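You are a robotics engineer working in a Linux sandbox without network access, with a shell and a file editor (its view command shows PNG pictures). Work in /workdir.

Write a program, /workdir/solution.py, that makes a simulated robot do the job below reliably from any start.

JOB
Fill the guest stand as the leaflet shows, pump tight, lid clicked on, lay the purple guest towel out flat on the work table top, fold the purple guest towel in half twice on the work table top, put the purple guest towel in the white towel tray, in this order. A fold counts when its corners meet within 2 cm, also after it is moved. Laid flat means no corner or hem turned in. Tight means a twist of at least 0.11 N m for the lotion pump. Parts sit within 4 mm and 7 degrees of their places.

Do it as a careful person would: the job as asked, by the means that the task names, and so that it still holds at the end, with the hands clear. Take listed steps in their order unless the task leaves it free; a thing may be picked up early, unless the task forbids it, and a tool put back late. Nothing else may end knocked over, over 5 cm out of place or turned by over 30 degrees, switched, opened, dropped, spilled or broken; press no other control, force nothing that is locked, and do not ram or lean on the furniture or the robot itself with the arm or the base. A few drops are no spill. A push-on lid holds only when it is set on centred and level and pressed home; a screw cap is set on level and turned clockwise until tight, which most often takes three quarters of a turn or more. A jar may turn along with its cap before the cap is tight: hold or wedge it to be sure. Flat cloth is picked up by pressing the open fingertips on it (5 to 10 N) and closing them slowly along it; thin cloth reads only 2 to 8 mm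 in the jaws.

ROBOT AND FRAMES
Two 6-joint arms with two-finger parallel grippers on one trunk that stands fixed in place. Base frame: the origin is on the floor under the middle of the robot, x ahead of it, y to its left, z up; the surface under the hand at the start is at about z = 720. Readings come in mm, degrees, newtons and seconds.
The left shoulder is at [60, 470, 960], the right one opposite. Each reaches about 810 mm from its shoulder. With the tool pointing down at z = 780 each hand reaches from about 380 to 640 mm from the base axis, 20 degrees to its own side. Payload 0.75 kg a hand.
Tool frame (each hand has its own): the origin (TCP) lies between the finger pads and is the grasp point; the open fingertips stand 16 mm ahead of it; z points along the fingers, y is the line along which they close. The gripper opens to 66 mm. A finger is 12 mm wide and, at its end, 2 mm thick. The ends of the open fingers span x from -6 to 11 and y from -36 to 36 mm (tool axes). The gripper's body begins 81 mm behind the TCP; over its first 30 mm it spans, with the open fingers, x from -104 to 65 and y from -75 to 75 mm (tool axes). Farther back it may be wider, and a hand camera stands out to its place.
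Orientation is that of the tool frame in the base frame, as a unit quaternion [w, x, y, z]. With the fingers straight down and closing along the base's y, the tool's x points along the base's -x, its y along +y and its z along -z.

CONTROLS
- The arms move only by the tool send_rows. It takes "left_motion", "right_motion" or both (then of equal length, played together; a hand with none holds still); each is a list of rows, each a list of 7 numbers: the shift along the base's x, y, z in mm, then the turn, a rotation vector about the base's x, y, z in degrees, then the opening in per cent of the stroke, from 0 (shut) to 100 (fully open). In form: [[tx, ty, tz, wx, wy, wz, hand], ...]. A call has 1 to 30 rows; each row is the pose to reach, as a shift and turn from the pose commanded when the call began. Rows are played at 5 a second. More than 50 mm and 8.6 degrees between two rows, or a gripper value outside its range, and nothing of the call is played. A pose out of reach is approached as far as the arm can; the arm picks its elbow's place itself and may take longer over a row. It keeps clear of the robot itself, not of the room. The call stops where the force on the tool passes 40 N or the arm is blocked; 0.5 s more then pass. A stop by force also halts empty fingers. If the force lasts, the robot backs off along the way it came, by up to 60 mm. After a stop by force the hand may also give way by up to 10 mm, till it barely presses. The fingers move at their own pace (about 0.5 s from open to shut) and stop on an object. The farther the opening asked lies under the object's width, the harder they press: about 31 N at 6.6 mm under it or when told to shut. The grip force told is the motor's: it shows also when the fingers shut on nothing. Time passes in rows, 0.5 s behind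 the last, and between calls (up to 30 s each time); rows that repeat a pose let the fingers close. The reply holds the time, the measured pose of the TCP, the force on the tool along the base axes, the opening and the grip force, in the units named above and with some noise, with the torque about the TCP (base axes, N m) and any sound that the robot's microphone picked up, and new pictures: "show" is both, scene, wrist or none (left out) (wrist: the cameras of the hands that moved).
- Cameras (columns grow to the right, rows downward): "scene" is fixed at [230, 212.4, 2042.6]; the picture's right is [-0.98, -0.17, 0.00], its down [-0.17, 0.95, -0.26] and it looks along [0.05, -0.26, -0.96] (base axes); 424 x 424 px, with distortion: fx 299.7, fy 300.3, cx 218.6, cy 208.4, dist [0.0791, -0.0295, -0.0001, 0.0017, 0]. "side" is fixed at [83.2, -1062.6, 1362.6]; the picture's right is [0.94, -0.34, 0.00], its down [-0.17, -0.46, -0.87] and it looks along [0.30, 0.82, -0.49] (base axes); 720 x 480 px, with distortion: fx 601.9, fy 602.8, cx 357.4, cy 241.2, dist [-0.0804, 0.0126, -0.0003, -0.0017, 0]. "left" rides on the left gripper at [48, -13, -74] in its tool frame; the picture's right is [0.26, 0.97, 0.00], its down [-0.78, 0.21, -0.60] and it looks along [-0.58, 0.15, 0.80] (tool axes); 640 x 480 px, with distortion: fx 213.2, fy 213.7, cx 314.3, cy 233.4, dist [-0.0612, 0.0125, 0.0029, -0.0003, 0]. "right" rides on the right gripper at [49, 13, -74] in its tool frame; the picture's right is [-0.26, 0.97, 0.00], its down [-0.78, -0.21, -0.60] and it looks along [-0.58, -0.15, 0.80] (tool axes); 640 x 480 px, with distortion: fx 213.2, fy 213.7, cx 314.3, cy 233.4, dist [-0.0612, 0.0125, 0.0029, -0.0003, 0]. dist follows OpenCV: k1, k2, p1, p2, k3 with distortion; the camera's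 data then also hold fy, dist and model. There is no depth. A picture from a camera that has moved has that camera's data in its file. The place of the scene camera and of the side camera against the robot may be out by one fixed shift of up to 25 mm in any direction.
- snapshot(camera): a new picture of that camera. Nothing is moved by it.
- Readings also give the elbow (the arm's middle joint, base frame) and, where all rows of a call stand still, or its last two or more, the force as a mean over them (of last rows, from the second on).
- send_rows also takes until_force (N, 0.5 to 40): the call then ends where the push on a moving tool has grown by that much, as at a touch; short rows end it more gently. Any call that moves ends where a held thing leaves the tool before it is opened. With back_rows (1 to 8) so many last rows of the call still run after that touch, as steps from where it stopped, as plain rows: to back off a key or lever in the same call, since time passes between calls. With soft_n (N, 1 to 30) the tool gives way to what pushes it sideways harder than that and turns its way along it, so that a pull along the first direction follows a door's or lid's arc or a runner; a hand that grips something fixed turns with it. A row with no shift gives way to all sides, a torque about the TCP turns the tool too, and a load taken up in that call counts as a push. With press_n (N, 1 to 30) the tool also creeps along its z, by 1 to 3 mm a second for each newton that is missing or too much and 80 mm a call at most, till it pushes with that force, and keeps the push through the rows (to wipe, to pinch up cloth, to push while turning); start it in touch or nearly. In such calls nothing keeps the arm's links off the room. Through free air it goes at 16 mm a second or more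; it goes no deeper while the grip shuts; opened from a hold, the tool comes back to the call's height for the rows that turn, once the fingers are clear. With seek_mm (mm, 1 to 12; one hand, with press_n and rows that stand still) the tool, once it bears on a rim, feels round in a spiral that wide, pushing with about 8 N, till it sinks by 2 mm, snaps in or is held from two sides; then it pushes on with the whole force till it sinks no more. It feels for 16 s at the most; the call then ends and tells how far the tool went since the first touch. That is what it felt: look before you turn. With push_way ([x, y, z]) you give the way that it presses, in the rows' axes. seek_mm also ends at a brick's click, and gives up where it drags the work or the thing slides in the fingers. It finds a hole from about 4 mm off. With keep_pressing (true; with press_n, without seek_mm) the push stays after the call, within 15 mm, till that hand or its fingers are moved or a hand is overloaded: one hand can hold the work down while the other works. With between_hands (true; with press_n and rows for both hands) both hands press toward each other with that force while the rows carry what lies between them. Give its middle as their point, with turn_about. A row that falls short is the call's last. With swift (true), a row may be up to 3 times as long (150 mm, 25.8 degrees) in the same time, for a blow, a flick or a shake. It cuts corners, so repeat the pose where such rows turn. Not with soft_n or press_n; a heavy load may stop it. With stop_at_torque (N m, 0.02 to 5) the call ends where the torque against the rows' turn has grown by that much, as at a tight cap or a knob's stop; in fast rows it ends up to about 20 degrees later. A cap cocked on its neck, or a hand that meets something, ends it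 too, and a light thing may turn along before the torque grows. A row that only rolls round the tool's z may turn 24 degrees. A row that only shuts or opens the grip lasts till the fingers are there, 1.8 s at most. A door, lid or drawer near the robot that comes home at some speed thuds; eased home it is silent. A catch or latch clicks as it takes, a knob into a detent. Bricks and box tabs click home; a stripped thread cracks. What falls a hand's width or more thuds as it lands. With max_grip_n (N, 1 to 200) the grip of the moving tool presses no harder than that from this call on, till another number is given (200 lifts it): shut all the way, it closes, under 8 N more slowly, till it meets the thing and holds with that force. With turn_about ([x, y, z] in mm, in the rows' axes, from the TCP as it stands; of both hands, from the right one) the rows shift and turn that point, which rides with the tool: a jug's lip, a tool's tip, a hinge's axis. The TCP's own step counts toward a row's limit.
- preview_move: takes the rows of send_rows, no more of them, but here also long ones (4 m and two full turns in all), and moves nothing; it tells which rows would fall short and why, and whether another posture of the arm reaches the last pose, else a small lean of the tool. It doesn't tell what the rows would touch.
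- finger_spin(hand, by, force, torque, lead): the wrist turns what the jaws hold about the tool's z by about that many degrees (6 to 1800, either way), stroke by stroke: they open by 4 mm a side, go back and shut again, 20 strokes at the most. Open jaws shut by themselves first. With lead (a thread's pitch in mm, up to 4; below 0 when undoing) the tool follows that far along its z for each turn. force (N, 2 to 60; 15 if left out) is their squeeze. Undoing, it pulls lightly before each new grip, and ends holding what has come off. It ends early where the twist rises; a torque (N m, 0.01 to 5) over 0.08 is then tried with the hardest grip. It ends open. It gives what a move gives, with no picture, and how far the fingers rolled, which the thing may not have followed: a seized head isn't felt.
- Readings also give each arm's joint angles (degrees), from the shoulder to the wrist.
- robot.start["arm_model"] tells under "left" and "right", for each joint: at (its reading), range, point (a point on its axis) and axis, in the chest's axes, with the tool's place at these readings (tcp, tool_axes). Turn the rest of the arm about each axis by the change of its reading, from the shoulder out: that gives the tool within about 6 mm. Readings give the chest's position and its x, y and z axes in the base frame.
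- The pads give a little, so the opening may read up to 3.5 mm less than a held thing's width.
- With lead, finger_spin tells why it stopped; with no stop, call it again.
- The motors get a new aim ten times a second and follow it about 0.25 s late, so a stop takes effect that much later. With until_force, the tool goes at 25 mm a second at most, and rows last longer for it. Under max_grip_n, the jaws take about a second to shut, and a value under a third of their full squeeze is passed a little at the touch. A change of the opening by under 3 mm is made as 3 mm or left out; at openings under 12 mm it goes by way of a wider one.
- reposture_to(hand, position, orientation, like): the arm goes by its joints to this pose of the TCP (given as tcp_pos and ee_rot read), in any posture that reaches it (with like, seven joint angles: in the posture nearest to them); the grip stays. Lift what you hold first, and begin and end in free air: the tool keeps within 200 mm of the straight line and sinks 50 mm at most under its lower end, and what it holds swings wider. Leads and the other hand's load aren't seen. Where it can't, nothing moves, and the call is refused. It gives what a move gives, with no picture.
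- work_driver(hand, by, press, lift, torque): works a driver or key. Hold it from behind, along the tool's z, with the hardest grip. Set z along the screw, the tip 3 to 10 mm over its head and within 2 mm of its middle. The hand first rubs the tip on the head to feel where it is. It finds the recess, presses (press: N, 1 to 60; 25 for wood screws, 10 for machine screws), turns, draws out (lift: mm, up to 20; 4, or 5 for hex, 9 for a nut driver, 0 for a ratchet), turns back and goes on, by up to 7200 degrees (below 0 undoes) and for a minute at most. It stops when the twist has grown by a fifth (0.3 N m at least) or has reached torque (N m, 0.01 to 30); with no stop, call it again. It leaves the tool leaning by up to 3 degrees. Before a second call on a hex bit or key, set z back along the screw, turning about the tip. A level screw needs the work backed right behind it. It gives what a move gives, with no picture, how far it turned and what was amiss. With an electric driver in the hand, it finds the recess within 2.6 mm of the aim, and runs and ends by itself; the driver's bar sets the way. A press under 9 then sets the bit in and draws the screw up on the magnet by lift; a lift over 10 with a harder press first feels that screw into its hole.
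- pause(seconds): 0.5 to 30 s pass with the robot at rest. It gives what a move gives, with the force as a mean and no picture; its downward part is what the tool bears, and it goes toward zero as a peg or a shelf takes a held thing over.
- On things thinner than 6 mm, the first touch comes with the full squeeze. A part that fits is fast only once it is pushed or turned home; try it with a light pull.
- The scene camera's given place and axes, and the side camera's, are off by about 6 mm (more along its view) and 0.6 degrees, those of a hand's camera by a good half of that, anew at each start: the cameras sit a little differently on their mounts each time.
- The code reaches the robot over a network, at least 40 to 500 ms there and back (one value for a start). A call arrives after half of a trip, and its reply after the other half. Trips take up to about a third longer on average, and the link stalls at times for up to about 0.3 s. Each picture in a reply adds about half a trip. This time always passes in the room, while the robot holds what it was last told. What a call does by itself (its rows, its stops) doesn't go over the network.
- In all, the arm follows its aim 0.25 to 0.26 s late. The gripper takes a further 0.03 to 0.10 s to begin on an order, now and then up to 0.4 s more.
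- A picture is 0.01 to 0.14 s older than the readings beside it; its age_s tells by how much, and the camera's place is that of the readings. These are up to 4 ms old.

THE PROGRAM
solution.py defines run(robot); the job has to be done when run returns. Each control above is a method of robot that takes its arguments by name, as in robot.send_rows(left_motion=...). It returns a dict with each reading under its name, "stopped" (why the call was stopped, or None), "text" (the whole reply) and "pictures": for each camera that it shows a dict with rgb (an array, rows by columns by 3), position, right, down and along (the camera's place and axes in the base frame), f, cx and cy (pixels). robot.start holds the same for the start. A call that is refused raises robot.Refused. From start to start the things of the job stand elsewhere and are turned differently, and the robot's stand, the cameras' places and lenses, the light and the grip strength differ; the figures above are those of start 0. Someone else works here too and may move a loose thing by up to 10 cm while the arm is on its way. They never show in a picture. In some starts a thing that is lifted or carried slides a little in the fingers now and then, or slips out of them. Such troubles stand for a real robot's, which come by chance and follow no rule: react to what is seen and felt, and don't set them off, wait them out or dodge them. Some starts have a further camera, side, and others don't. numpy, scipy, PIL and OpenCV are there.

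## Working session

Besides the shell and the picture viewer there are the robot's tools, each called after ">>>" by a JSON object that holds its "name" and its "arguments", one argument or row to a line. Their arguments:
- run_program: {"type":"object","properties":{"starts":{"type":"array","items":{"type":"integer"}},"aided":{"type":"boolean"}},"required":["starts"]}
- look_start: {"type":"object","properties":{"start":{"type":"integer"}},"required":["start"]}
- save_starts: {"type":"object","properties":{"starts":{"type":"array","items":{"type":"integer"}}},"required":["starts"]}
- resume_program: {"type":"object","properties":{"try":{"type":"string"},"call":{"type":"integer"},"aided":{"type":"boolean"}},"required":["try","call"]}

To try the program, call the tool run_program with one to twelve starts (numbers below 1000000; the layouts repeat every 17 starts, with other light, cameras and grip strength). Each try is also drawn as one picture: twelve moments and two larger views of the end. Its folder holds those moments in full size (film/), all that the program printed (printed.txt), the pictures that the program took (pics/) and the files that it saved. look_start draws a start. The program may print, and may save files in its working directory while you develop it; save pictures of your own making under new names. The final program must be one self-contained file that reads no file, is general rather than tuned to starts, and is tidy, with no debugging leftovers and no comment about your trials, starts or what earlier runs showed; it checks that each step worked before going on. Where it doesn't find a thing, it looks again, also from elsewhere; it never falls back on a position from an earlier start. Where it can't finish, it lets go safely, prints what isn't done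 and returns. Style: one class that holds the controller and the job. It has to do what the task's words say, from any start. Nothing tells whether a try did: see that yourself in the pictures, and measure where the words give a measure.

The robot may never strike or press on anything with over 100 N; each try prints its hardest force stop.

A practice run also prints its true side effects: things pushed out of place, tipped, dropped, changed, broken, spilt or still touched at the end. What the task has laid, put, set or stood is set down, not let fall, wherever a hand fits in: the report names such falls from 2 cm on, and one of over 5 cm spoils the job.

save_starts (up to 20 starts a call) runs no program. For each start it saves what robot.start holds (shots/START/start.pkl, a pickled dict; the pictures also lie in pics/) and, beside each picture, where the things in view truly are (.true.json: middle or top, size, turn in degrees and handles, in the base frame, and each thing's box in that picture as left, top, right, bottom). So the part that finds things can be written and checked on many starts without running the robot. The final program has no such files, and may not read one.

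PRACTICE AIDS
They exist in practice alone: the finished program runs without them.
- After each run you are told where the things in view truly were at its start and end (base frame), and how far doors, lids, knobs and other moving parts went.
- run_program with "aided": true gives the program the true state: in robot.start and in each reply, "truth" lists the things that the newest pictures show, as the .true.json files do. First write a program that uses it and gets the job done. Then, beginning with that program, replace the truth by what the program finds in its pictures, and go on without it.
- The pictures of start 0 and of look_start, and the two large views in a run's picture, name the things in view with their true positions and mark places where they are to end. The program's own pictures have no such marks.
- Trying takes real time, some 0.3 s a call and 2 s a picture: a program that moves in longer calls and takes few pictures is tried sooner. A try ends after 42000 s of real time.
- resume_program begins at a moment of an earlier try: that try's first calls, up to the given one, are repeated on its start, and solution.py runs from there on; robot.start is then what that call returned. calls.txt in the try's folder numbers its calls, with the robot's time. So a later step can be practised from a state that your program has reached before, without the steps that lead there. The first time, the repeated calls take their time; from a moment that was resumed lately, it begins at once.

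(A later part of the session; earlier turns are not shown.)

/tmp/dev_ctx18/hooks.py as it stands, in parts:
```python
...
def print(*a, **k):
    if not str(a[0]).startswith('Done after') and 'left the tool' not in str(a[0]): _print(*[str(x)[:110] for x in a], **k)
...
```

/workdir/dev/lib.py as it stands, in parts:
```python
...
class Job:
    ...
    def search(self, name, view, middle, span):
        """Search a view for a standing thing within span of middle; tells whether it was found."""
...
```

>>> {"name": "run_program", "arguments": {
  "starts": [212,213,214,215,216,217,218,219,220,221,222,223]
}}

```text
start 212: the program ran to its end; ended at 1485 s after 583 calls; force stops 1, the hardest at 40 N; side effects: none; picture: runs/066_start212/film.png
truly, at the start (base frame, mm): guest stand middle [510.0, -390.0, 745.0], turned -90.0 degrees; round soap dish middle [375.0, -315.0, 739.0], turned -90.0 degrees; round rose soap middle [310.0, -315.0, 736.0], turned -90.0 degrees; tooth mug middle [376.0, -388.0, 763.0], turned -90.0 degrees; guest toothbrush middle [275.0, -406.0, 736.0], turned 0.0 degrees; lotion flask middle [311.0, -372.0, 763.0], turned -90.0 degrees; cotton wool pot middle [316.0, -433.0, 745.0], turned -90.0 degrees; lotion pump middle [368.0, -470.0, 759.0], turned -90.0 degrees; wooden pot lid middle [478.0, -442.0, 756.0], turned -90.0 degrees; purple guest towel middle [426.0, -70.0, 739.0], its own corners [[344.0, 19.0, 724.0], [419.0, -93.0, 723.0], [344.0, -180.0, 723.0], [556.0, -42.0, 723.0]], 30% lying open; work table top top [600.0, -38.0, 720.0], turned -90.0 degrees; guest towel tray top [421.0, 283.0, 725.0], turned -73.0 degrees; toiletries tray middle [328.0, -390.0, 745.0], turned -90.0 degrees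; white towel tray middle [421.0, 283.0, 735.0], turned -73.0 degrees
truly, at the end (base frame, mm): guest stand middle [510.0, -390.0, 745.0], turned -90.0 degrees; round soap dish middle [476.0, -347.0, 744.0], turned -91.0 degrees; round rose soap middle [476.0, -348.0, 760.0], turned -100.0 degrees; tooth mug middle [539.0, -392.0, 768.0], turned -91.0 degrees; guest toothbrush middle [546.0, -467.0, 807.0], turned -90.0 degrees; lotion flask middle [540.0, -319.0, 768.0], turned 151.0 degrees; cotton wool pot middle [479.0, -443.0, 750.0], turned -48.0 degrees; lotion pump middle [535.0, -320.0, 796.0], turned -87.0 degrees; wooden pot lid middle [479.0, -443.0, 774.0], turned 32.0 degrees; purple guest towel middle [445.0, 285.0, 737.0], its own corners [[403.0, 188.0, 735.0], [405.0, 188.0, 740.0], [393.0, 195.0, 749.0], [402.0, 186.0, 729.0]], 26% lying open; work table top top [600.0, -38.0, 720.0], turned -90.0 degrees; guest towel tray top [421.0, 283.0, 725.0], turned -73.0 degrees; toiletries tray middle [328.0, -389.0, 745.0], turned -90.0 degrees; white towel tray middle [421.0, 283.0, 735.0], turned -73.0 degrees
Done after 11 s: find the things.
Done after 46 s: stand the mug in its well.
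Done after 79 s: stand the flask in its well.
Done after 238 s: screw the pump tight onto the flask.
Done after 238 s: turn the nozzle to the front.
Done after 262 s: take the lid off the stand.
Done after 336 s: stand the toothbrush in its socket.
Done after 372 s: turn the bristles.
Done after 430 s: stand the pot in its well.
Done after 458 s: stand the dish in its well.
Done after 493 s: click the lid on.
Done after 519 s: lay the soap in its dish.
Done after 525 s: find the towel tray.
the second fold came out crooked
an arm was stopped: out of reach
a corner of the towel could not be taken
Done after 1481 s: lay the towel out, fold it twice and put it in its tray.

start 213: the program ran to its end; ended at 954 s after 390 calls; force stops 0; side effects: none; picture: runs/066_start213/film.png
truly, at the start (base frame, mm): guest stand middle [510.0, -390.0, 745.0], turned -90.0 degrees; round soap dish middle [366.0, -333.0, 739.0], turned -91.0 degrees; round rose soap middle [301.0, -332.0, 736.0], turned -91.0 degrees; tooth mug middle [366.0, -406.0, 763.0], turned -91.0 degrees; guest toothbrush middle [265.0, -422.0, 736.0], turned -1.0 degrees; lotion flask middle [301.0, -389.0, 763.0], turned -91.0 degrees; cotton wool pot middle [305.0, -450.0, 745.0], turned -91.0 degrees; lotion pump middle [356.0, -488.0, 759.0], turned -91.0 degrees; wooden pot lid middle [478.0, -442.0, 756.0], turned -90.0 degrees; purple guest towel middle [426.0, -70.0, 739.0], its own corners [[344.0, 19.0, 724.0], [419.0, -93.0, 723.0], [344.0, -180.0, 723.0], [556.0, -42.0, 723.0]], 30% lying open; work table top top [600.0, -38.0, 720.0], turned -90.0 degrees; guest towel tray top [431.0, 292.0, 725.0], turned -78.0 degrees; toiletries tray middle [318.0, -407.0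, 745.0], turned -91.0 degrees; white towel tray middle [431.0, 292.0, 735.0], turned -78.0 degrees
truly, at the end (base frame, mm): guest stand middle [510.0, -390.0, 745.0], turned -90.0 degrees; round soap dish middle [476.0, -348.0, 744.0], turned -102.0 degrees; round rose soap middle [476.0, -348.0, 760.0], turned -101.0 degrees; tooth mug middle [539.0, -392.0, 768.0], turned -92.0 degrees; guest toothbrush middle [545.0, -467.0, 807.0], turned -90.0 degrees; lotion flask middle [540.0, -321.0, 768.0], turned 167.0 degrees; cotton wool pot middle [479.0, -441.0, 750.0], turned 91.0 degrees; lotion pump middle [535.0, -320.0, 796.0], turned -94.0 degrees; wooden pot lid middle [479.0, -441.0, 774.0], turned 31.0 degrees; purple guest towel middle [447.0, 294.0, 737.0], its own corners [[399.0, 199.0, 734.0], [401.0, 197.0, 739.0], [396.0, 206.0, 748.0], [393.0, 201.0, 729.0]], 26% lying open; work table top top [600.0, -38.0, 720.0], turned -90.0 degrees; guest towel tray top [431.0, 292.0, 725.0], turned -78.0 degrees; toiletries tray middle [318.0, -407.0, 745.0], turned -91.0 degrees; white towel tray middle [431.0, 292.0, 735.0], turned -78.0 degrees
Done after 10 s: find the things.
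Done after 41 s: stand the mug in its well.
Done after 75 s: stand the flask in its well.
Done after 232 s: screw the pump tight onto the flask.
Done after 247 s: turn the nozzle to the front.
Done after 267 s: take the lid off the stand.
Done after 336 s: stand the toothbrush in its socket.
Done after 365 s: turn the bristles.
Done after 407 s: stand the pot in its well.
Done after 435 s: stand the dish in its well.
Done after 465 s: click the lid on.
Done after 489 s: lay the soap in its dish.
Done after 495 s: find the towel tray.
the right arm was stopped: the arm would meet the other arm
Done after 950 s: lay the towel out, fold it twice and put it in its tray.

start 214: the program ran to its end; ended at 900 s after 372 calls; force stops 0; side effects: none; picture: runs/066_start214/film.png
truly, at the start (base frame, mm): guest stand middle [589.0, -392.0, 745.0], turned -87.0 degrees; round soap dish middle [425.0, -315.0, 739.0], turned -90.0 degrees; round rose soap middle [360.0, -315.0, 736.0], turned -90.0 degrees; tooth mug middle [426.0, -388.0, 763.0], turned -90.0 degrees; guest toothbrush middle [325.0, -406.0, 736.0], turned 0.0 degrees; lotion flask middle [361.0, -372.0, 763.0], turned -90.0 degrees; cotton wool pot middle [366.0, -433.0, 745.0], turned -90.0 degrees; lotion pump middle [418.0, -470.0, 759.0], turned -90.0 degrees; wooden pot lid middle [559.0, -445.0, 756.0], turned -87.0 degrees; purple guest towel middle [476.0, -70.0, 739.0], its own corners [[394.0, 19.0, 724.0], [469.0, -93.0, 723.0], [394.0, -180.0, 723.0], [606.0, -42.0, 723.0]], 30% lying open; work table top top [650.0, -38.0, 720.0], turned -90.0 degrees; guest towel tray top [466.0, 252.0, 725.0], turned -73.0 degrees; toiletries tray middle [378.0, -390.0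, 745.0], turned -90.0 degrees; white towel tray middle [466.0, 252.0, 735.0], turned -73.0 degrees
truly, at the end (base frame, mm): guest stand middle [589.0, -392.0, 745.0], turned -87.0 degrees; round soap dish middle [554.0, -351.0, 744.0], turned -90.0 degrees; round rose soap middle [553.0, -351.0, 760.0], turned -95.0 degrees; tooth mug middle [618.0, -394.0, 768.0], turned -90.0 degrees; guest toothbrush middle [629.0, -468.0, 807.0], turned -87.0 degrees; lotion flask middle [616.0, -320.0, 768.0], turned -103.0 degrees; cotton wool pot middle [560.0, -445.0, 750.0], turned -36.0 degrees; lotion pump middle [611.0, -320.0, 795.0], turned -89.0 degrees; wooden pot lid middle [560.0, -445.0, 774.0], turned 42.0 degrees; purple guest towel middle [494.0, 261.0, 738.0], its own corners [[452.0, 172.0, 741.0], [457.0, 159.0, 738.0], [455.0, 158.0, 733.0], [454.0, 167.0, 752.0]], 26% lying open; work table top top [650.0, -38.0, 720.0], turned -90.0 degrees; guest towel tray top [466.0, 251.0, 725.0], turned -73.0 degrees; toiletries tray middle [378.0, -390.0, 745.0], turned -90.0 degrees; white towel tray middle [466.0, 251.0, 735.0], turned -73.0 degrees
Done after 11 s: find the things.
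Done after 43 s: stand the mug in its well.
Done after 73 s: stand the flask in its well.
Done after 247 s: screw the pump tight onto the flask.
Done after 269 s: turn the nozzle to the front.
Done after 291 s: take the lid off the stand.
Done after 368 s: stand the toothbrush in its socket.
Done after 409 s: turn the bristles.
Done after 440 s: stand the pot in its well.
Done after 473 s: stand the dish in its well.
Done after 504 s: click the lid on.
Done after 535 s: lay the soap in its dish.
Done after 541 s: find the towel tray.
Done after 896 s: lay the towel out, fold it twice and put it in its tray.

start 215: the program ran to its end; ended at 997 s after 389 calls; force stops 0; side effects: none; picture: runs/066_start215/film.png
truly, at the start (base frame, mm): guest stand middle [460.0, -390.0, 745.0], turned -90.0 degrees; round soap dish middle [325.0, -315.0, 739.0], turned -90.0 degrees; round rose soap middle [260.0, -315.0, 736.0], turned -90.0 degrees; tooth mug middle [326.0, -388.0, 763.0], turned -90.0 degrees; guest toothbrush middle [225.0, -406.0, 736.0], turned 0.0 degrees; lotion flask middle [261.0, -372.0, 763.0], turned -90.0 degrees; cotton wool pot middle [266.0, -433.0, 745.0], turned -90.0 degrees; lotion pump middle [318.0, -470.0, 759.0], turned -90.0 degrees; wooden pot lid middle [428.0, -442.0, 756.0], turned -90.0 degrees; purple guest towel middle [376.0, -70.0, 739.0], its own corners [[294.0, 19.0, 724.0], [369.0, -93.0, 723.0], [294.0, -180.0, 723.0], [506.0, -42.0, 723.0]], 30% lying open; work table top top [550.0, -38.0, 720.0], turned -90.0 degrees; guest towel tray top [408.0, 295.0, 725.0], turned -93.0 degrees; toiletries tray middle [278.0, -390.0, 745.0], turned -90.0 degrees; white towel tray middle [408.0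, 295.0, 735.0], turned -93.0 degrees
truly, at the end (base frame, mm): guest stand middle [459.0, -390.0, 745.0], turned -89.0 degrees; round soap dish middle [424.0, -350.0, 744.0], turned -100.0 degrees; round rose soap middle [424.0, -349.0, 760.0], turned -101.0 degrees; tooth mug middle [488.0, -392.0, 768.0], turned -91.0 degrees; guest toothbrush middle [495.0, -467.0, 807.0], turned -89.0 degrees; lotion flask middle [488.0, -319.0, 768.0], turned -110.0 degrees; cotton wool pot middle [428.0, -443.0, 750.0], turned -11.0 degrees; lotion pump middle [483.0, -319.0, 795.0], turned -92.0 degrees; wooden pot lid middle [428.0, -443.0, 774.0], turned 2.0 degrees; purple guest towel middle [418.0, 297.0, 738.0], its own corners [[347.0, 218.0, 741.0], [348.0, 217.0, 735.0], [345.0, 219.0, 730.0], [344.0, 223.0, 747.0]], 25% lying open; work table top top [550.0, -38.0, 720.0], turned -90.0 degrees; guest towel tray top [408.0, 295.0, 725.0], turned -93.0 degrees; toiletries tray middle [279.0, -390.0, 745.0], turned -90.0 degrees; white towel tray middle [408.0, 295.0, 735.0], turned -93.0 degrees
Done after 12 s: find the things.
Done after 38 s: stand the mug in its well.
Done after 73 s: stand the flask in its well.
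Done after 234 s: screw the pump tight onto the flask.
Done after 249 s: turn the nozzle to the front.
Done after 272 s: take the lid off the stand.
Done after 352 s: stand the toothbrush in its socket.
Done after 435 s: turn the bristles.
Done after 463 s: stand the pot in its well.
Done after 491 s: stand the dish in its well.
Done after 526 s: click the lid on.
Done after 559 s: lay the soap in its dish.
Done after 564 s: find the towel tray.
the right arm was stopped: stopped in row 11 (right hand): the arm was blocked (hand on the other arm); the commanded pose is now the measured one
a corner of the towel could not be taken
a corner of the towel could not be taken
Done after 994 s: lay the towel out, fold it twice and put it in its tray.

start 216: the program ran to its end; ended at 1685 s after 622 calls; force stops 1, the hardest at 40 N; side effects: none; picture: runs/066_start216/film.png
truly, at the start (base frame, mm): guest stand middle [530.0, -392.0, 745.0], turned -93.0 degrees; round soap dish middle [375.0, -315.0, 739.0], turned -90.0 degrees; round rose soap middle [310.0, -315.0, 736.0], turned -90.0 degrees; tooth mug middle [376.0, -388.0, 763.0], turned -90.0 degrees; guest toothbrush middle [275.0, -406.0, 736.0], turned 0.0 degrees; lotion flask middle [311.0, -372.0, 763.0], turned -90.0 degrees; cotton wool pot middle [316.0, -433.0, 745.0], turned -90.0 degrees; lotion pump middle [368.0, -470.0, 759.0], turned -90.0 degrees; wooden pot lid middle [496.0, -442.0, 756.0], turned -93.0 degrees; purple guest towel middle [426.0, -70.0, 739.0], its own corners [[344.0, 19.0, 724.0], [419.0, -93.0, 723.0], [344.0, -180.0, 723.0], [556.0, -42.0, 723.0]], 30% lying open; work table top top [600.0, -38.0, 720.0], turned -90.0 degrees; guest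 towel tray top [401.0, 290.0, 725.0], turned -101.0 degrees; toiletries tray middle [328.0, -390.0, 745.0], turned -90.0 degrees; white towel tray middle [401.0, 290.0, 735.0], turned -101.0 degrees
truly, at the end (base frame, mm): guest stand middle [529.0, -392.0, 745.0], turned -93.0 degrees; round soap dish middle [497.0, -348.0, 744.0], turned -90.0 degrees; round rose soap middle [496.0, -349.0, 760.0], turned -100.0 degrees; tooth mug middle [558.0, -395.0, 768.0], turned -90.0 degrees; guest toothbrush middle [561.0, -470.0, 807.0], turned -93.0 degrees; lotion flask middle [563.0, -323.0, 768.0], turned -106.0 degrees; cotton wool pot middle [496.0, -441.0, 750.0], turned -49.0 degrees; lotion pump middle [558.0, -322.0, 795.0], turned -94.0 degrees; wooden pot lid middle [496.0, -441.0, 774.0], turned 38.0 degrees; purple guest towel middle [401.0, 305.0, 737.0], its own corners [[332.0, 236.0, 741.0], [325.0, 226.0, 737.0], [322.0, 225.0, 728.0], [324.0, 239.0, 744.0]], 26% lying open; work table top top [600.0, -38.0, 720.0], turned -90.0 degrees; guest towel tray top [400.0, 299.0, 725.0], turned -100.0 degrees; toiletries tray middle [329.0, -390.0, 745.0], turned -90.0 degrees; white towel tray middle [400.0, 299.0, 735.0], turned -100.0 degrees
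Done after 11 s: find the things.
Done after 45 s: stand the mug in its well.
Done after 77 s: stand the flask in its well.
Done after 254 s: screw the pump tight onto the flask.
Done after 308 s: turn the nozzle to the front.
Done after 332 s: take the lid off the stand.
Done after 410 s: stand the toothbrush in its socket.
Done after 507 s: turn the bristles.
Done after 602 s: stand the pot in its well.
Done after 634 s: stand the dish in its well.
Done after 668 s: click the lid on.
Done after 693 s: lay the soap in its dish.
Done after 699 s: find the towel tray.
the towel slipped
the towel's layers have shifted
Done after 1682 s: lay the towel out, fold it twice and put it in its tray.

start 217: the program ran to its end; ended at 3998 s after 1340 calls; force stops 4, the hardest at 45 N; side effects: none; picture: runs/066_start217/film.png
truly, at the start (base frame, mm): guest stand middle [460.0, -490.0, 745.0], turned -90.0 degrees; round soap dish middle [325.0, -415.0, 739.0], turned -90.0 degrees; round rose soap middle [260.0, -415.0, 736.0], turned -90.0 degrees; tooth mug middle [326.0, -488.0, 763.0], turned -90.0 degrees; guest toothbrush middle [225.0, -506.0, 736.0], turned 0.0 degrees; lotion flask middle [261.0, -472.0, 763.0], turned -90.0 degrees; cotton wool pot middle [266.0, -533.0, 745.0], turned -90.0 degrees; lotion pump middle [318.0, -570.0, 759.0], turned -90.0 degrees; wooden pot lid middle [428.0, -542.0, 756.0], turned -90.0 degrees; purple guest towel middle [376.0, -170.0, 739.0], its own corners [[294.0, -81.0, 724.0], [369.0, -193.0, 723.0], [294.0, -280.0, 723.0], [506.0, -142.0, 723.0]], 30% lying open; work table top top [550.0, -138.0, 720.0], turned -90.0 degrees; guest towel tray top [363.0, 159.0, 725.0], turned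 -92.0 degrees; white towel tray middle [363.0, 159.0, 735.0], turned -92.0 degrees; toiletries tray middle [278.0, -490.0, 745.0], turned -90.0 degrees; guest stand leaflet middle [770.0, -351.0, 853.0], turned -99.0 degrees
truly, at the end (base frame, mm): guest stand middle [460.0, -490.0, 745.0], turned -90.0 degrees; round soap dish middle [426.0, -448.0, 744.0], turned -83.0 degrees; round rose soap middle [428.0, -449.0, 760.0], turned 131.0 degrees; tooth mug middle [488.0, -492.0, 768.0], turned -90.0 degrees; guest toothbrush middle [496.0, -568.0, 807.0], turned -90.0 degrees; lotion flask middle [490.0, -419.0, 768.0], turned -60.0 degrees; cotton wool pot middle [428.0, -543.0, 750.0], turned 170.0 degrees; lotion pump middle [485.0, -419.0, 796.0], turned -91.0 degrees; wooden pot lid middle [428.0, -543.0, 774.0], turned -76.0 degrees; purple guest towel middle [362.0, 166.0, 738.0], its own corners [[281.0, 93.0, 729.0], [280.0, 101.0, 744.0], [286.0, 102.0, 740.0], [280.0, 94.0, 736.0]], 25% lying open; work table top top [550.0, -138.0, 720.0], turned -90.0 degrees; guest towel tray top [363.0, 159.0, 725.0], turned -92.0 degrees; toiletries tray middle [278.0, -489.0, 745.0], turned -90.0 degrees; white towel tray middle [363.0, 159.0, 735.0], turned -92.0 degrees
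Done after 10 s: find the things.
Done after 36 s: stand the mug in its well.
Done after 73 s: stand the flask in its well.
Done after 209 s: screw the pump tight onto the flask.
Done after 209 s: turn the nozzle to the front.
Done after 236 s: take the lid off the stand.
Done after 305 s: stand the toothbrush in its socket.
Done after 332 s: turn the bristles.
the pot could not be picked up
Done after 434 s: stand the pot in its well.
Done after 462 s: stand the dish in its well.
Done after 492 s: click the lid on.
Done after 529 s: lay the soap in its dish.
Done after 535 s: find the towel tray.
the second fold came out crooked
the second fold came out crooked
the second fold came out crooked
the second fold came out crooked
a corner of the towel could not be taken
a corner of the towel could not be taken
the towel's layers have shifted
Done after 3994 s: lay the towel out, fold it twice and put it in its tray.

start 218: the program ran to its end; ended at 4394 s after 1452 calls; force stops 0; side effects: none; picture: runs/066_start218/film.png
truly, at the start (base frame, mm): guest stand middle [510.0, -390.0, 745.0], turned -90.0 degrees; round soap dish middle [363.0, -325.0, 739.0], turned -87.0 degrees; round rose soap middle [298.0, -328.0, 736.0], turned -87.0 degrees; tooth mug middle [368.0, -397.0, 763.0], turned -87.0 degrees; guest toothbrush middle [268.0, -420.0, 736.0], turned 3.0 degrees; lotion flask middle [302.0, -385.0, 763.0], turned -87.0 degrees; cotton wool pot middle [310.0, -445.0, 745.0], turned -87.0 degrees; lotion pump middle [364.0, -480.0, 759.0], turned -87.0 degrees; wooden pot lid middle [478.0, -442.0, 756.0], turned -90.0 degrees; purple guest towel middle [426.0, -70.0, 739.0], its own corners [[344.0, 19.0, 724.0], [419.0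, -93.0, 723.0], [344.0, -180.0, 723.0], [556.0, -41.0, 723.0]], 30% lying open; work table top top [600.0, -38.0, 720.0], turned -90.0 degrees; guest towel tray top [429.0, 293.0, 725.0], turned -103.0 degrees; toiletries tray middle [320.0, -402.0, 745.0], turned -87.0 degrees; white towel tray middle [429.0, 293.0, 735.0], turned -103.0 degrees
truly, at the end (base frame, mm): guest stand middle [510.0, -390.0, 745.0], turned -90.0 degrees; round soap dish middle [475.0, -348.0, 744.0], turned -87.0 degrees; round rose soap middle [476.0, -348.0, 760.0], turned -87.0 degrees; tooth mug middle [539.0, -392.0, 768.0], turned -86.0 degrees; guest toothbrush middle [546.0, -467.0, 807.0], turned -90.0 degrees; lotion flask middle [541.0, -319.0, 768.0], turned -130.0 degrees; cotton wool pot middle [480.0, -442.0, 750.0], turned 153.0 degrees; lotion pump middle [535.0, -319.0, 795.0], turned -89.0 degrees; wooden pot lid middle [480.0, -442.0, 774.0], turned 48.0 degrees; purple guest towel middle [433.0, 313.0, 737.0], its own corners [[348.0, 248.0, 733.0], [343.0, 251.0, 738.0], [351.0, 256.0, 748.0], [349.0, 249.0, 728.0]], 26% lying open; work table top top [600.0, -38.0, 720.0], turned -90.0 degrees; guest towel tray top [433.0, 306.0, 725.0], turned -104.0 degrees; toiletries tray middle [320.0, -402.0, 745.0], turned -87.0 degrees; white towel tray middle [433.0, 306.0, 735.0], turned -104.0 degrees
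Done after 11 s: find the things.
Done after 40 s: stand the mug in its well.
Done after 76 s: stand the flask in its well.
Done after 212 s: screw the pump tight onto the flask.
Done after 233 s: turn the nozzle to the front.
Done after 255 s: take the lid off the stand.
Done after 336 s: stand the toothbrush in its socket.
Done after 369 s: turn the bristles.
Done after 401 s: stand the pot in its well.
Done after 435 s: stand the dish in its well.
Done after 465 s: click the lid on.
Done after 491 s: lay the soap in its dish.
Done after 497 s: find the towel tray.
the second fold came out crooked
the second fold came out crooked
a corner of the towel could not be taken
the second fold came out crooked
the second fold came out crooked
a corner of the towel could not be taken
a corner of the towel could not be taken
a corner of the towel could not be taken
a corner of the towel could not be taken
the towel's layers have shifted
a corner of the towel could not be taken
Done after 4391 s: lay the towel out, fold it twice and put it in its tray.

start 219: the program ran to its end; ended at 3373 s after 1029 calls; force stops 1, the hardest at 40 N; side effects: none; picture: runs/066_start219/film.png
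truly, at the start (base frame, mm): guest stand middle [460.0, -390.0, 745.0], turned -90.0 degrees; round soap dish middle [326.0, -322.0, 739.0], turned -91.0 degrees; round rose soap middle [261.0, -321.0, 736.0], turned -91.0 degrees; tooth mug middle [325.0, -395.0, 763.0], turned -91.0 degrees; guest toothbrush middle [224.0, -411.0, 736.0], turned -1.0 degrees; lotion flask middle [261.0, -378.0, 763.0], turned -91.0 degrees; cotton wool pot middle [264.0, -439.0, 745.0], turned -91.0 degrees; lotion pump middle [315.0, -477.0, 759.0], turned -91.0 degrees; wooden pot lid middle [428.0, -442.0, 756.0], turned -90.0 degrees; purple guest towel middle [376.0, -70.0, 739.0], its own corners [[294.0, 19.0, 724.0], [369.0, -93.0, 723.0], [294.0, -180.0, 723.0], [506.0, -42.0, 723.0]], 30% lying open; work table top top [550.0, -38.0, 720.0], turned -90.0 degrees; guest towel tray top [389.0, 272.0, 725.0], turned -73.0 degrees; toiletries tray middle [277.0, -397.0, 745.0], turned -91.0 degrees; white towel tray middle [389.0, 272.0, 735.0], turned -73.0 degrees
truly, at the end (base frame, mm): guest stand middle [460.0, -390.0, 745.0], turned -90.0 degrees; round soap dish middle [427.0, -348.0, 744.0], turned -90.0 degrees; round rose soap middle [428.0, -347.0, 760.0], turned -91.0 degrees; tooth mug middle [489.0, -392.0, 768.0], turned -91.0 degrees; guest toothbrush middle [495.0, -468.0, 807.0], turned -90.0 degrees; lotion flask middle [491.0, -319.0, 768.0], turned -131.0 degrees; cotton wool pot middle [429.0, -442.0, 750.0], turned -28.0 degrees; lotion pump middle [486.0, -319.0, 796.0], turned -92.0 degrees; wooden pot lid middle [429.0, -442.0, 774.0], turned -92.0 degrees; purple guest towel middle [395.0, 275.0, 737.0], its own corners [[347.0, 185.0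, 752.0], [346.0, 180.0, 730.0], [343.0, 180.0, 736.0], [352.0, 176.0, 742.0]], 26% lying open; work table top top [550.0, -38.0, 720.0], turned -90.0 degrees; guest towel tray top [389.0, 272.0, 725.0], turned -73.0 degrees; toiletries tray middle [277.0, -396.0, 745.0], turned -91.0 degrees; white towel tray middle [389.0, 272.0, 735.0], turned -73.0 degrees
truly, parts that move: shipping carton left bottom flap turns from 90 (shut) to 0 (open) degrees: 0 at the start, 0 to 0 on the way, 0 at the end
Done after 13 s: find the things.
Done after 44 s: stand the mug in its well.
Done after 100 s: stand the flask in its well.
Done after 271 s: screw the pump tight onto the flask.
Done after 312 s: turn the nozzle to the front.
Done after 340 s: take the lid off the stand.
Done after 423 s: stand the toothbrush in its socket.
Done after 456 s: turn the bristles.
Done after 497 s: stand the pot in its well.
Done after 530 s: stand the dish in its well.
Done after 571 s: click the lid on.
Done after 599 s: lay the soap in its dish.
Done after 606 s: find the towel tray.
the second fold came out crooked
the second fold came out crooked
a corner of the towel could not be taken
the second fold came out crooked
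a corner of the towel could not be taken
Done after 3369 s: lay the towel out, fold it twice and put it in its tray.

start 220: the program ran to its end; ended at 2192 s after 723 calls; force stops 1, the hardest at 43 N; side effects: none; picture: runs/066_start220/film.png
truly, at the start (base frame, mm): guest stand middle [560.0, -340.0, 745.0], turned -90.0 degrees; round soap dish middle [425.0, -265.0, 739.0], turned -90.0 degrees; round rose soap middle [360.0, -265.0, 736.0], turned -90.0 degrees; tooth mug middle [426.0, -338.0, 763.0], turned -90.0 degrees; guest toothbrush middle [325.0, -356.0, 736.0], turned 0.0 degrees; lotion flask middle [361.0, -322.0, 763.0], turned -90.0 degrees; cotton wool pot middle [366.0, -383.0, 745.0], turned -90.0 degrees; lotion pump middle [418.0, -420.0, 759.0], turned -90.0 degrees; wooden pot lid middle [528.0, -392.0, 756.0], turned -90.0 degrees; purple guest towel middle [476.0, -20.0, 739.0], its own corners [[394.0, 69.0, 724.0], [469.0, -43.0, 723.0], [394.0, -130.0, 723.0], [606.0, 8.0, 723.0]], 30% lying open; work table top top [650.0, 12.0, 720.0], turned -90.0 degrees; guest towel tray top [482.0, 339.0, 725.0], turned -86.0 degrees; toiletries tray middle [378.0, -340.0, 745.0], turned -90.0 degrees; white towel tray middle [482.0, 339.0, 735.0], turned -86.0 degrees
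truly, at the end (base frame, mm): guest stand middle [560.0, -340.0, 745.0], turned -90.0 degrees; round soap dish middle [527.0, -298.0, 744.0], turned -90.0 degrees; round rose soap middle [527.0, -298.0, 760.0], turned -100.0 degrees; tooth mug middle [589.0, -343.0, 768.0], turned -90.0 degrees; guest toothbrush middle [596.0, -417.0, 807.0], turned -89.0 degrees; lotion flask middle [590.0, -269.0, 768.0], turned -117.0 degrees; cotton wool pot middle [529.0, -393.0, 750.0], turned -47.0 degrees; lotion pump middle [585.0, -269.0, 795.0], turned -94.0 degrees; wooden pot lid middle [529.0, -393.0, 774.0], turned 30.0 degrees; purple guest towel middle [485.0, 341.0, 737.0], its own corners [[416.0, 256.0, 735.0], [430.0, 252.0, 738.0], [431.0, 257.0, 747.0], [420.0, 250.0, 728.0]], 26% lying open; work table top top [650.0, 12.0, 720.0], turned -90.0 degrees; guest towel tray top [482.0, 338.0, 725.0], turned -86.0 degrees; toiletries tray middle [379.0, -340.0, 745.0], turned -90.0 degrees; white towel tray middle [482.0, 338.0, 735.0], turned -86.0 degrees
Done after 12 s: find the things.
Done after 46 s: stand the mug in its well.
Done after 82 s: stand the flask in its well.
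Done after 242 s: screw the pump tight onto the flask.
Done after 267 s: turn the nozzle to the front.
Done after 293 s: take the lid off the stand.
Done after 373 s: stand the toothbrush in its socket.
Done after 440 s: turn the bristles.
Done after 475 s: stand the pot in its well.
Done after 509 s: stand the dish in its well.
Done after 548 s: click the lid on.
Done after 577 s: lay the soap in its dish.
Done after 583 s: find the towel tray.
a corner of the towel could not be taken
the towel's layers have shifted
the towel slipped
the towel's layers have shifted
a corner of the towel could not be taken
Done after 2188 s: lay the towel out, fold it twice and put it in its tray.

start 221: the program ran to its end; ended at 2123 s after 733 calls; force stops 0; side effects: none; picture: runs/066_start221/film.png
truly, at the start (base frame, mm): guest stand middle [510.0, -390.0, 745.0], turned -90.0 degrees; round soap dish middle [369.0, -325.0, 739.0], turned -94.0 degrees; round rose soap middle [304.0, -321.0, 736.0], turned -94.0 degrees; tooth mug middle [365.0, -398.0, 763.0], turned -94.0 degrees; guest toothbrush middle [263.0, -408.0, 736.0], turned -4.0 degrees; lotion flask middle [301.0, -378.0, 763.0], turned -94.0 degrees; cotton wool pot middle [302.0, -439.0, 745.0], turned -94.0 degrees; lotion pump middle [351.0, -479.0, 759.0], turned -94.0 degrees; wooden pot lid middle [478.0, -442.0, 756.0], turned -90.0 degrees; purple guest towel middle [426.0, -70.0, 739.0], its own corners [[344.0, 19.0, 724.0], [419.0, -93.0, 723.0], [344.0, -180.0, 723.0], [556.0, -42.0, 723.0]], 30% lying open; work table top top [600.0, -38.0, 720.0], turned -90.0 degrees; guest towel tray top [456.0, 278.0, 725.0], turned -85.0 degrees; toiletries tray middle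 [317.0, -397.0, 745.0], turned -94.0 degrees; white towel tray middle [456.0, 278.0, 735.0], turned -85.0 degrees; damp guest towel middle [452.0, -822.0, 775.0], its own corners [[543.0, -791.0, 763.0], [444.0, -736.0, 763.0], [294.0, -914.0, 763.0], [549.0, -928.0, 764.0]], 49% lying open
truly, at the end (base frame, mm): guest stand middle [510.0, -390.0, 745.0], turned -90.0 degrees; round soap dish middle [477.0, -349.0, 744.0], turned -104.0 degrees; round rose soap middle [475.0, -347.0, 760.0], turned -104.0 degrees; tooth mug middle [539.0, -394.0, 768.0], turned -114.0 degrees; guest toothbrush middle [545.0, -467.0, 807.0], turned -90.0 degrees; lotion flask middle [541.0, -319.0, 768.0], turned 135.0 degrees; cotton wool pot middle [479.0, -442.0, 750.0], turned -65.0 degrees; lotion pump middle [535.0, -319.0, 795.0], turned -93.0 degrees; wooden pot lid middle [479.0, -442.0, 774.0], turned 41.0 degrees; purple guest towel middle [467.0, 280.0, 738.0], its own corners [[406.0, 192.0, 738.0], [404.0, 199.0, 743.0], [403.0, 201.0, 750.0], [399.0, 193.0, 733.0]], 25% lying open; work table top top [600.0, -38.0, 720.0], turned -90.0 degrees; guest towel tray top [456.0, 278.0, 725.0], turned -85.0 degrees; toiletries tray middle [317.0, -397.0, 745.0], turned -94.0 degrees; white towel tray middle [456.0, 278.0, 735.0], turned -85.0 degrees
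Done after 11 s: find the things.
Done after 46 s: stand the mug in its well.
Done after 83 s: stand the flask in its well.
Done after 267 s: screw the pump tight onto the flask.
Done after 285 s: turn the nozzle to the front.
Done after 310 s: take the lid off the stand.
Done after 391 s: stand the toothbrush in its socket.
Done after 457 s: turn the bristles.
Done after 488 s: stand the pot in its well.
Done after 521 s: stand the dish in its well.
Done after 563 s: click the lid on.
Done after 589 s: lay the soap in its dish.
Done after 596 s: find the towel tray.
the towel's layers have shifted
the second fold came out crooked
Done after 2119 s: lay the towel out, fold it twice and put it in its tray.

start 222: the program ran to its end; ended at 1023 s after 437 calls; force stops 1, the hardest at 40 N; side effects: none; picture: runs/066_start222/film.png
truly, at the start (base frame, mm): guest stand middle [510.0, -390.0, 745.0], turned -90.0 degrees; round soap dish middle [375.0, -315.0, 739.0], turned -90.0 degrees; round rose soap middle [310.0, -315.0, 736.0], turned -90.0 degrees; tooth mug middle [376.0, -388.0, 763.0], turned -90.0 degrees; guest toothbrush middle [275.0, -406.0, 736.0], turned 0.0 degrees; lotion flask middle [311.0, -372.0, 763.0], turned -90.0 degrees; cotton wool pot middle [316.0, -433.0, 745.0], turned -90.0 degrees; lotion pump middle [368.0, -470.0, 759.0], turned -90.0 degrees; wooden pot lid middle [478.0, -442.0, 756.0], turned -90.0 degrees; purple guest towel middle [426.0, -70.0, 739.0], its own corners [[344.0, 19.0, 724.0], [419.0, -93.0, 723.0], [344.0, -180.0, 723.0], [556.0, -42.0, 723.0]], 30% lying open; work table top top [600.0, -38.0, 720.0], turned -90.0 degrees; guest towel tray top [403.0, 280.0, 725.0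], turned -89.0 degrees; toiletries tray middle [328.0, -390.0, 745.0], turned -90.0 degrees; white towel tray middle [403.0, 280.0, 735.0], turned -89.0 degrees
truly, at the end (base frame, mm): guest stand middle [510.0, -390.0, 745.0], turned -90.0 degrees; round soap dish middle [476.0, -348.0, 744.0], turned -90.0 degrees; round rose soap middle [477.0, -347.0, 760.0], turned -100.0 degrees; tooth mug middle [538.0, -392.0, 768.0], turned -87.0 degrees; guest toothbrush middle [547.0, -467.0, 807.0], turned -90.0 degrees; lotion flask middle [541.0, -319.0, 768.0], turned 101.0 degrees; cotton wool pot middle [479.0, -442.0, 750.0], turned 123.0 degrees; lotion pump middle [536.0, -319.0, 796.0], turned -92.0 degrees; wooden pot lid middle [479.0, -442.0, 774.0], turned 48.0 degrees; purple guest towel middle [412.0, 279.0, 737.0], its own corners [[344.0, 197.0, 728.0], [344.0, 206.0, 747.0], [344.0, 203.0, 742.0], [351.0, 191.0, 745.0]], 26% lying open; work table top top [600.0, -38.0, 720.0], turned -90.0 degrees; guest towel tray top [403.0, 280.0, 725.0], turned -89.0 degrees; toiletries tray middle [328.0, -390.0, 745.0], turned -90.0 degrees; white towel tray middle [403.0, 280.0, 735.0], turned -89.0 degrees
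Done after 10 s: find the things.
Done after 36 s: stand the mug in its well.
Done after 65 s: stand the flask in its well.
Done after 243 s: screw the pump tight onto the flask.
Done after 288 s: turn the nozzle to the front.
Done after 310 s: take the lid off the stand.
Done after 388 s: stand the toothbrush in its socket.
Done after 424 s: turn the bristles.
Done after 452 s: stand the pot in its well.
Done after 477 s: stand the dish in its well.
Done after 509 s: click the lid on.
Done after 537 s: lay the soap in its dish.
Done after 542 s: find the towel tray.
the towel slipped
Done after 1020 s: lay the towel out, fold it twice and put it in its tray.

start 223: the program ran to its end; ended at 2581 s after 834 calls; force stops 0; side effects: none; picture: runs/066_start223/film.png
truly, at the start (base frame, mm): guest stand middle [510.0, -440.0, 745.0], turned -90.0 degrees; round soap dish middle [373.0, -388.0, 739.0], turned -94.0 degrees; round rose soap middle [308.0, -383.0, 736.0], turned -94.0 degrees; tooth mug middle [369.0, -460.0, 763.0], turned -94.0 degrees; guest toothbrush middle [267.0, -470.0, 736.0], turned -4.0 degrees; lotion flask middle [305.0, -440.0, 763.0], turned -94.0 degrees; cotton wool pot middle [306.0, -501.0, 745.0], turned -94.0 degrees; lotion pump middle [354.0, -542.0, 759.0], turned -94.0 degrees; wooden pot lid middle [478.0, -492.0, 756.0], turned -90.0 degrees; purple guest towel middle [426.0, -120.0, 739.0], its own corners [[344.0, -31.0, 724.0], [419.0, -143.0, 723.0], [344.0, -230.0, 723.0], [556.0, -92.0, 723.0]], 30% lying open; work table top top [600.0, -88.0, 720.0], turned -90.0 degrees; guest towel tray top [414.0, 245.0, 725.0], turned -58.0 degrees; toiletries tray middle [321.0, -459.0, 745.0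], turned -94.0 degrees; white towel tray middle [414.0, 245.0, 735.0], turned -58.0 degrees
truly, at the end (base frame, mm): guest stand middle [510.0, -440.0, 745.0], turned -90.0 degrees; round soap dish middle [478.0, -399.0, 744.0], turned -104.0 degrees; round rose soap middle [477.0, -398.0, 760.0], turned -105.0 degrees; tooth mug middle [539.0, -443.0, 768.0], turned -95.0 degrees; guest toothbrush middle [545.0, -517.0, 807.0], turned -90.0 degrees; lotion flask middle [542.0, -370.0, 768.0], turned 135.0 degrees; cotton wool pot middle [479.0, -491.0, 750.0], turned -53.0 degrees; lotion pump middle [536.0, -370.0, 795.0], turned -92.0 degrees; wooden pot lid middle [479.0, -491.0, 774.0], turned 47.0 degrees; purple guest towel middle [426.0, 245.0, 737.0], its own corners [[396.0, 137.0, 736.0], [396.0, 143.0, 741.0], [394.0, 152.0, 748.0], [399.0, 138.0, 730.0]], 26% lying open; work table top top [600.0, -88.0, 720.0], turned -90.0 degrees; guest towel tray top [414.0, 245.0, 725.0], turned -58.0 degrees; toiletries tray middle [321.0, -459.0, 745.0], turned -94.0 degrees; white towel tray middle [414.0, 245.0, 735.0], turned -58.0 degrees
Done after 12 s: find the things.
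Done after 50 s: stand the mug in its well.
Done after 84 s: stand the flask in its well.
Done after 267 s: screw the pump tight onto the flask.
Done after 284 s: turn the nozzle to the front.
Done after 308 s: take the lid off the stand.
Done after 388 s: stand the toothbrush in its socket.
Done after 425 s: turn the bristles.
Done after 460 s: stand the pot in its well.
Done after 492 s: stand the dish in its well.
Done after 536 s: click the lid on.
Done after 566 s: lay the soap in its dish.
Done after 573 s: find the towel tray.
the towel's layers have shifted
the towel's layers have shifted
a corner of the towel could not be taken
the second fold came out crooked
Done after 2577 s: lay the towel out, fold it twice and put it in its tray.
```

```bash
cd /workdir/dev; grep -n "    def " job_towel.py | awk -F'def ' '{print $2}' | cut -d'(' -f1 | tr '\n' ' '; python - <<'E'
import re
s=open('job_towel.py').read()
for n in ('fold_lengthwise','fold_across','put_towel_away'):
    m=re.search(r'^    def %s\(.*?(?=^    def |\Z)'%n,s,re.S|re.M); print(m.group(0))
E
grep -n "^[A-Z_, ]* = " cloth.py | cut -c1-200
```

```text
stand_by free_band towel_place see_towel see_corner see_edge cloth_grasp rolls_freely corner_grasp aloft reach tips span pinch take_corner lead release stops put_down making_way hands_for take_pair spread both draw_out take_anyhow hand_for bed flatten count cost best_pair far_corners fold_lengthwise both see_near_edge see_strip see_near_corner end_grasp take_end fold_across along see_end see_folded see_layers corners_meet take_upper unfold fold_towel draw_into_tray along stow_towel put_towel_away     def fold_lengthwise(self, far):
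        """Bring the far corners onto the near ones, which makes a strip.

        The towel is first pulled taut, which shows how deep each hand has bitten into it. It folds like paper,
        so the hands keep square to its lower half; how high they go sets where it folds."""
        def both(*stops):
            points = [np.c_[middle + np.outer([span / 2, -span / 2], left) + np.outer(ahead, out), height * np.ones(2)] for ahead, height in stops]
            return dict(zip(HANDS, np.swapaxes(points, 0, 1))), {hand: askew[hand] + angle_of(out) for hand in HANDS}

        def see_near_edge():
            ends = np.array([self.see_near_corner(hand, middle + (SIDE[hand] * LONG / 2 + STAGGER) * left, out, SIDE[hand] * left) for hand in HANDS])
            along = unit(ends[0] - ends[1])
            peek(self, self.robot, 'top %s' % np.round(ends).tolist())
            return ends, ends.mean(0) - STAGGER * along, np.array([along[1], -along[0]]), along

        self.take_pair(far)
        tips, span = [self.tips(hand)[:2] for hand in HANDS], self.span()
        left = unit(tips[0] - tips[1])
        out = np.array([left[1], -left[0]])
        askew = {hand: self.heading(hand) - angle_of(out) for hand in HANDS}
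        middle = np.mean(tips, 0) - (SHORT - 28) * out
        middle += max(10.0, self.free_band()[0] + 12 + abs(left[0]) * LONG / 2 - middle[0]) * out
        self.lead(*both((SHORT - 28, 22)))
        tips = [self.tips(hand)[:2] for hand in HANDS]
        self.lead(*both((SHORT - 75, 58), (SHORT - 118, 80)), speed=60, show=True)
        corners, middle, out, left = see_near_edge()
        deep = np.clip(SHORT - 15 - (tips - corners) @ out, -8, 25)
        top = 98 - deep.clip(0)
        say('NOTE deep', deep)
        self.lead(*both((145, top), (125, top - 2), (78, 0.72 * top)), speed=60, show=True)
        corners, middle, out, left = see_near_edge()
        points, headings = both((26 + 0.3 * deep, 18))
        self.lead(points, headings, within=4, speed=60, show=True)
        peek(self, self.robot, 'down')
        self.hem = list(corners)
        self.release({hand: points[hand][0] for hand in HANDS}, headings, -out, 32)


    def fold_across(self, end, outward):
        """Bring the strip's left end onto its right end; tells whether that came out true.

        The strip is first drawn within easy reach."""
        def along(*stops):
            return {'left': [np.r_[end + aside - back * way, height] for back, height in stops]}, {'left': angle_of(way) + 90}

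        way, aside = self.take_end(end, outward)
        say('NOTE aside', aside.round(), self.gap('left'))
        end = self.tips('left')[:2] - aside + (LONG - BITE) * way
        drag = max(0.0, min(-110, self.free_band(SHORT / 2)[2] - FOLDED - 31) - end[1])
        end = end - drag * way
        self.lead(*along((LONG - BITE - drag + 10, 60), (LONG - BITE - 5, 65), (245, 114), (175, 122)), show=True)
        end, way = self.see_end(end, way)
        say('NOTE h', round(self.tips('left')[2] - TABLE))
        self.lead(*along((115, 88), (SPRING + 25, 46)), speed=60, show=True)
        for slide in (16, 7):
            say('NOTE slid', round((self.see_end(end, way)[0] - end) @ way))
            end = end + np.clip((self.see_end(end, way)[0] - end) @ way, -5, slide) * way
            points, heading = along((SPRING, 26))
            self.lead(points, heading, within=4, speed=40, show=True)
        say('NOTE short', round((self.see_end(end, way)[0] - self.tips('left')[:2]) @ way - SPRING)); peek(self, self.robot, 'down')
        self.release({'left': points['left'][-1]}, heading, way, 42, ((19, 20), (45, 28)))
        self.call('pause', seconds=2)
        end, way = self.see_end(end, way, TABLE + 12)
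        fold, outward = self.see_edge(end - FOLDED * way, -way, TABLE + 14)
        say('  folded', (end - fold) @ way); peek(self, self.robot, 'FOLDED')
        self.fold = fold, outward
        return abs((end - fold) @ way - FOLDED - 3) < 14 and self.corners_meet()


    def put_towel_away(self):
        self.fold_towel()
        self.stow_towel()

5:LONG, SHORT = 355.0, 275.0
6:HALF_STRIP = 72.0                                         # half its width when folded once
7:FOLDED = 178.0                                            # its length when folded twice
8:MEETING = 20.0                                            # how far apart its corners may then be
9:THIN = 0.8                                                # the least that cloth reads in the jaws
10:INSET = 11.0                                              # a corner is held this far along its hem
11:BITE, SPRING = 44.0, 41.5                                 # how much of the strip's end is pinched up, and springs out when let go
12:STAGGER = 10.0                                            # the first fold's top layer is set off by this: it comes out of the second longer
13:FACING = {'left': -90.0, 'right': 90.0}                   # headings of the hands when they hold an edge between them
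14:CELL = 2.0
15:GRID = np.stack(np.meshgrid(np.arange(130, 850, CELL), np.arange(-560, 560, CELL), indexing='ij'), -1)
```

```bash
cd /workdir/dev && python - <<'E'
import re
s=open('job_towel.py').read()
for n in ('see_folded','see_layers','corners_meet','fold_towel','draw_into_tray','stow_towel'):
    m=re.search(r'^    def %s\(.*?(?=^    def |\Z)'%n,s,re.S|re.M); print(m.group(0))
s=open('cloth.py').read()
m=re.search(r'^def layer_corners\(.*?(?=^def |\Z)',s,re.S|re.M); print(m.group(0))
E
grep -n "PATIENCE =" *.py | grep -v ^lib; ls -d ../runs/05[4-9]_start*/log.txt | wc -l; grep -h -A3 "FOLDED" ../runs/059_start93/log.txt | cut -c1-250 | head -8
```

```text
    def see_folded(self, fold, outward):
        """Find the twice folded towel, whose fold is about there; gives its outline and its size."""
        outline = self.see_towel('left', fold - FOLDED / 2 * outward, TABLE + 16)[0]
        *self.fold, size = box_of(outline, outward)
        return outline, size


    def see_layers(self, height=180, aside=0):
        """The corners of the folded towel's layers, as far as they show from above."""
        point, axes = stack_of(*self.fold)
        self.stand_by(OTHER[self.hand_for(point)])
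        view = self.look_down(self.hand_for(point), point - 5 * axes.sum(0), height, angle_of(axes.sum(0)) + aside)
        return layer_corners(view, point, axes, self.bed(point, 0) + 13)


    def corners_meet(self):
        """Whether the folded towel's corners meet; as a shadow may pass for a hem, it is looked at twice if need be."""
        for height, aside in ((180, 0), (165, -25)):
            corners = self.see_layers(height, aside)
            say('NOTE layers', len(corners), round(cdist(corners, corners).max(initial=0)), len(self.robot.log))
            if len(corners) and cdist(corners, corners).max() < MEETING:
                return True
        return False


    def fold_towel(self):
        """Lay the towel out and fold it twice; a strip from an earlier attempt is kept if it is still in shape."""
        if self.fold:
            self.unfold()
        strip = self.hem and self.see_strip()
        if not strip:
            self.fold_lengthwise(self.flatten())
            strip = self.see_strip()
        if not strip:
            raise Trouble('the first fold came out crooked')
        if not self.fold_across(*strip):
            raise Trouble('the second fold came out crooked')


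    def draw_into_tray(self, fold, outward):
        """Take the towel by its fold and draw it over the rim into the tray; hanging, its layers would part."""
        def along(*stops):
            return {'left': [np.r_[tray[:2, 3] + ahead * way, height] for ahead, height in stops
                             if ahead > min(60, (fold - tray[:2, 3]) @ way)]}

        point = fold - (BITE - 10) / 2 * outward
        point = np.r_[point, self.bed(point, -32) + 5]
        grasp = tool_at(point, self.aloft('left', point, angle_of(outward) - 90)[:3, :3] @ turn([9, 0, 0]))
        if self.pinch('left', grasp, BITE + 10, 5, 35) < 3:
            raise Trouble('the folded towel could not be taken')
        self.look('left')
        tray = self.board('white tray')
        way = max((sign * tray[:2, k] for sign in (1, -1) for k in (0, 1)), key=lambda way: way @ (tray[:2, 3] - fold + 900 * outward))
        self.move('left', lifted(self.pose('left'), TABLE + 65 - self.tips('left')[2]))
        self.lead(along((-125, 70), (-30, 70), (50, 60), (76, 45), (67, 25)), {'left': angle_of(way) - 90}, within=6, speed=60, show=True)
        self.move('left', lifted(self.pose('left'), TABLE + 12 - self.tips('left')[2]), speed=20, touch=True)
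        self.grip({'left': 46}, 10)
        self.move('left', lifted(self.pose('left'), 110), show=True)
        peek(self, self.robot, 'TRAY')


    def stow_towel(self):
        """Put the folded towel into the tray, and see that all of it lies there and is still folded."""
        for _ in range(4):
            try:
                self.draw_into_tray(*self.see_edge(*self.fold, TABLE + 15))
            except Trouble as trouble:
                print(trouble)
                self.put_down()
            outline, size = self.see_folded(self.tips('left')[:2], turn([0, 0, self.heading('left')])[:2, 1])
            say('NOTE stowed', size, np.abs(apply(inverse(self.board('white tray')), np.c_[outline, 0 * outline[:, 0]])).max(0))
            if (np.abs(size - [FOLDED + 2, 2 * HALF_STRIP]) > [22, 18]).any() or not self.corners_meet():
                raise Trouble("the towel's layers have shifted")
            if self.over('white tray', np.c_[outline, np.full(len(outline), TABLE)], 2).all():
                return
        raise Trouble('the towel would not go into the tray')


def layer_corners(view, point, axes, level):
    """The corners of the folded towel's layers that show from above point: where two hems end together."""
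    steps = np.arange(-45, 70, 0.5)
    points = point + steps[:, None, None] * axes[0] + steps[None, :, None] * axes[1]
    pixels = project(view.pic, view.cam, np.dstack([points, np.full(points.shape[:2], level)]))
    shown = sample(1 - view.hidden, pixels, cv2.BORDER_CONSTANT) > 0
    cloth = shown & (sample(purple(view.tint), pixels) > 0.5)
    cloth = cv2.morphologyEx(cloth.astype(np.uint8), cv2.MORPH_OPEN, np.ones((5, 5), np.uint8))
    if not cloth.any():
        return np.zeros((0, 2))
    image = sample(np.sqrt(view.pic['rgb'].astype(np.float32) + 5), pixels)
    image = cv2.GaussianBlur(image, (0, 0), 1.3) - cv2.GaussianBlur(image, (0, 0), 5)
    runs = [hem_runs(*(part.swapaxes(0, k) for part in (image, cloth, shown))).swapaxes(0, k).copy() for k in (0, 1)]
    around = [widened(run, 9, 9) for run in runs]
    return np.concatenate([points[(runs[k] > 14) & (runs[k] >= around[k]) & (around[1 - k] > 7)] + 1.5 * axes[1 - k] for k in (0, 1)])

job_base.py:18:    PATIENCE = 4500.0    # seconds after which no step is begun again
p_final2.py:15:sub('job_base.py',"    CROWDED = 'the arm would meet the other arm'\n","    CROWDED = 'the arm would meet the other arm'\n    PATIENCE = 4500.0    # seconds after which no step is begun again\n")
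72
```

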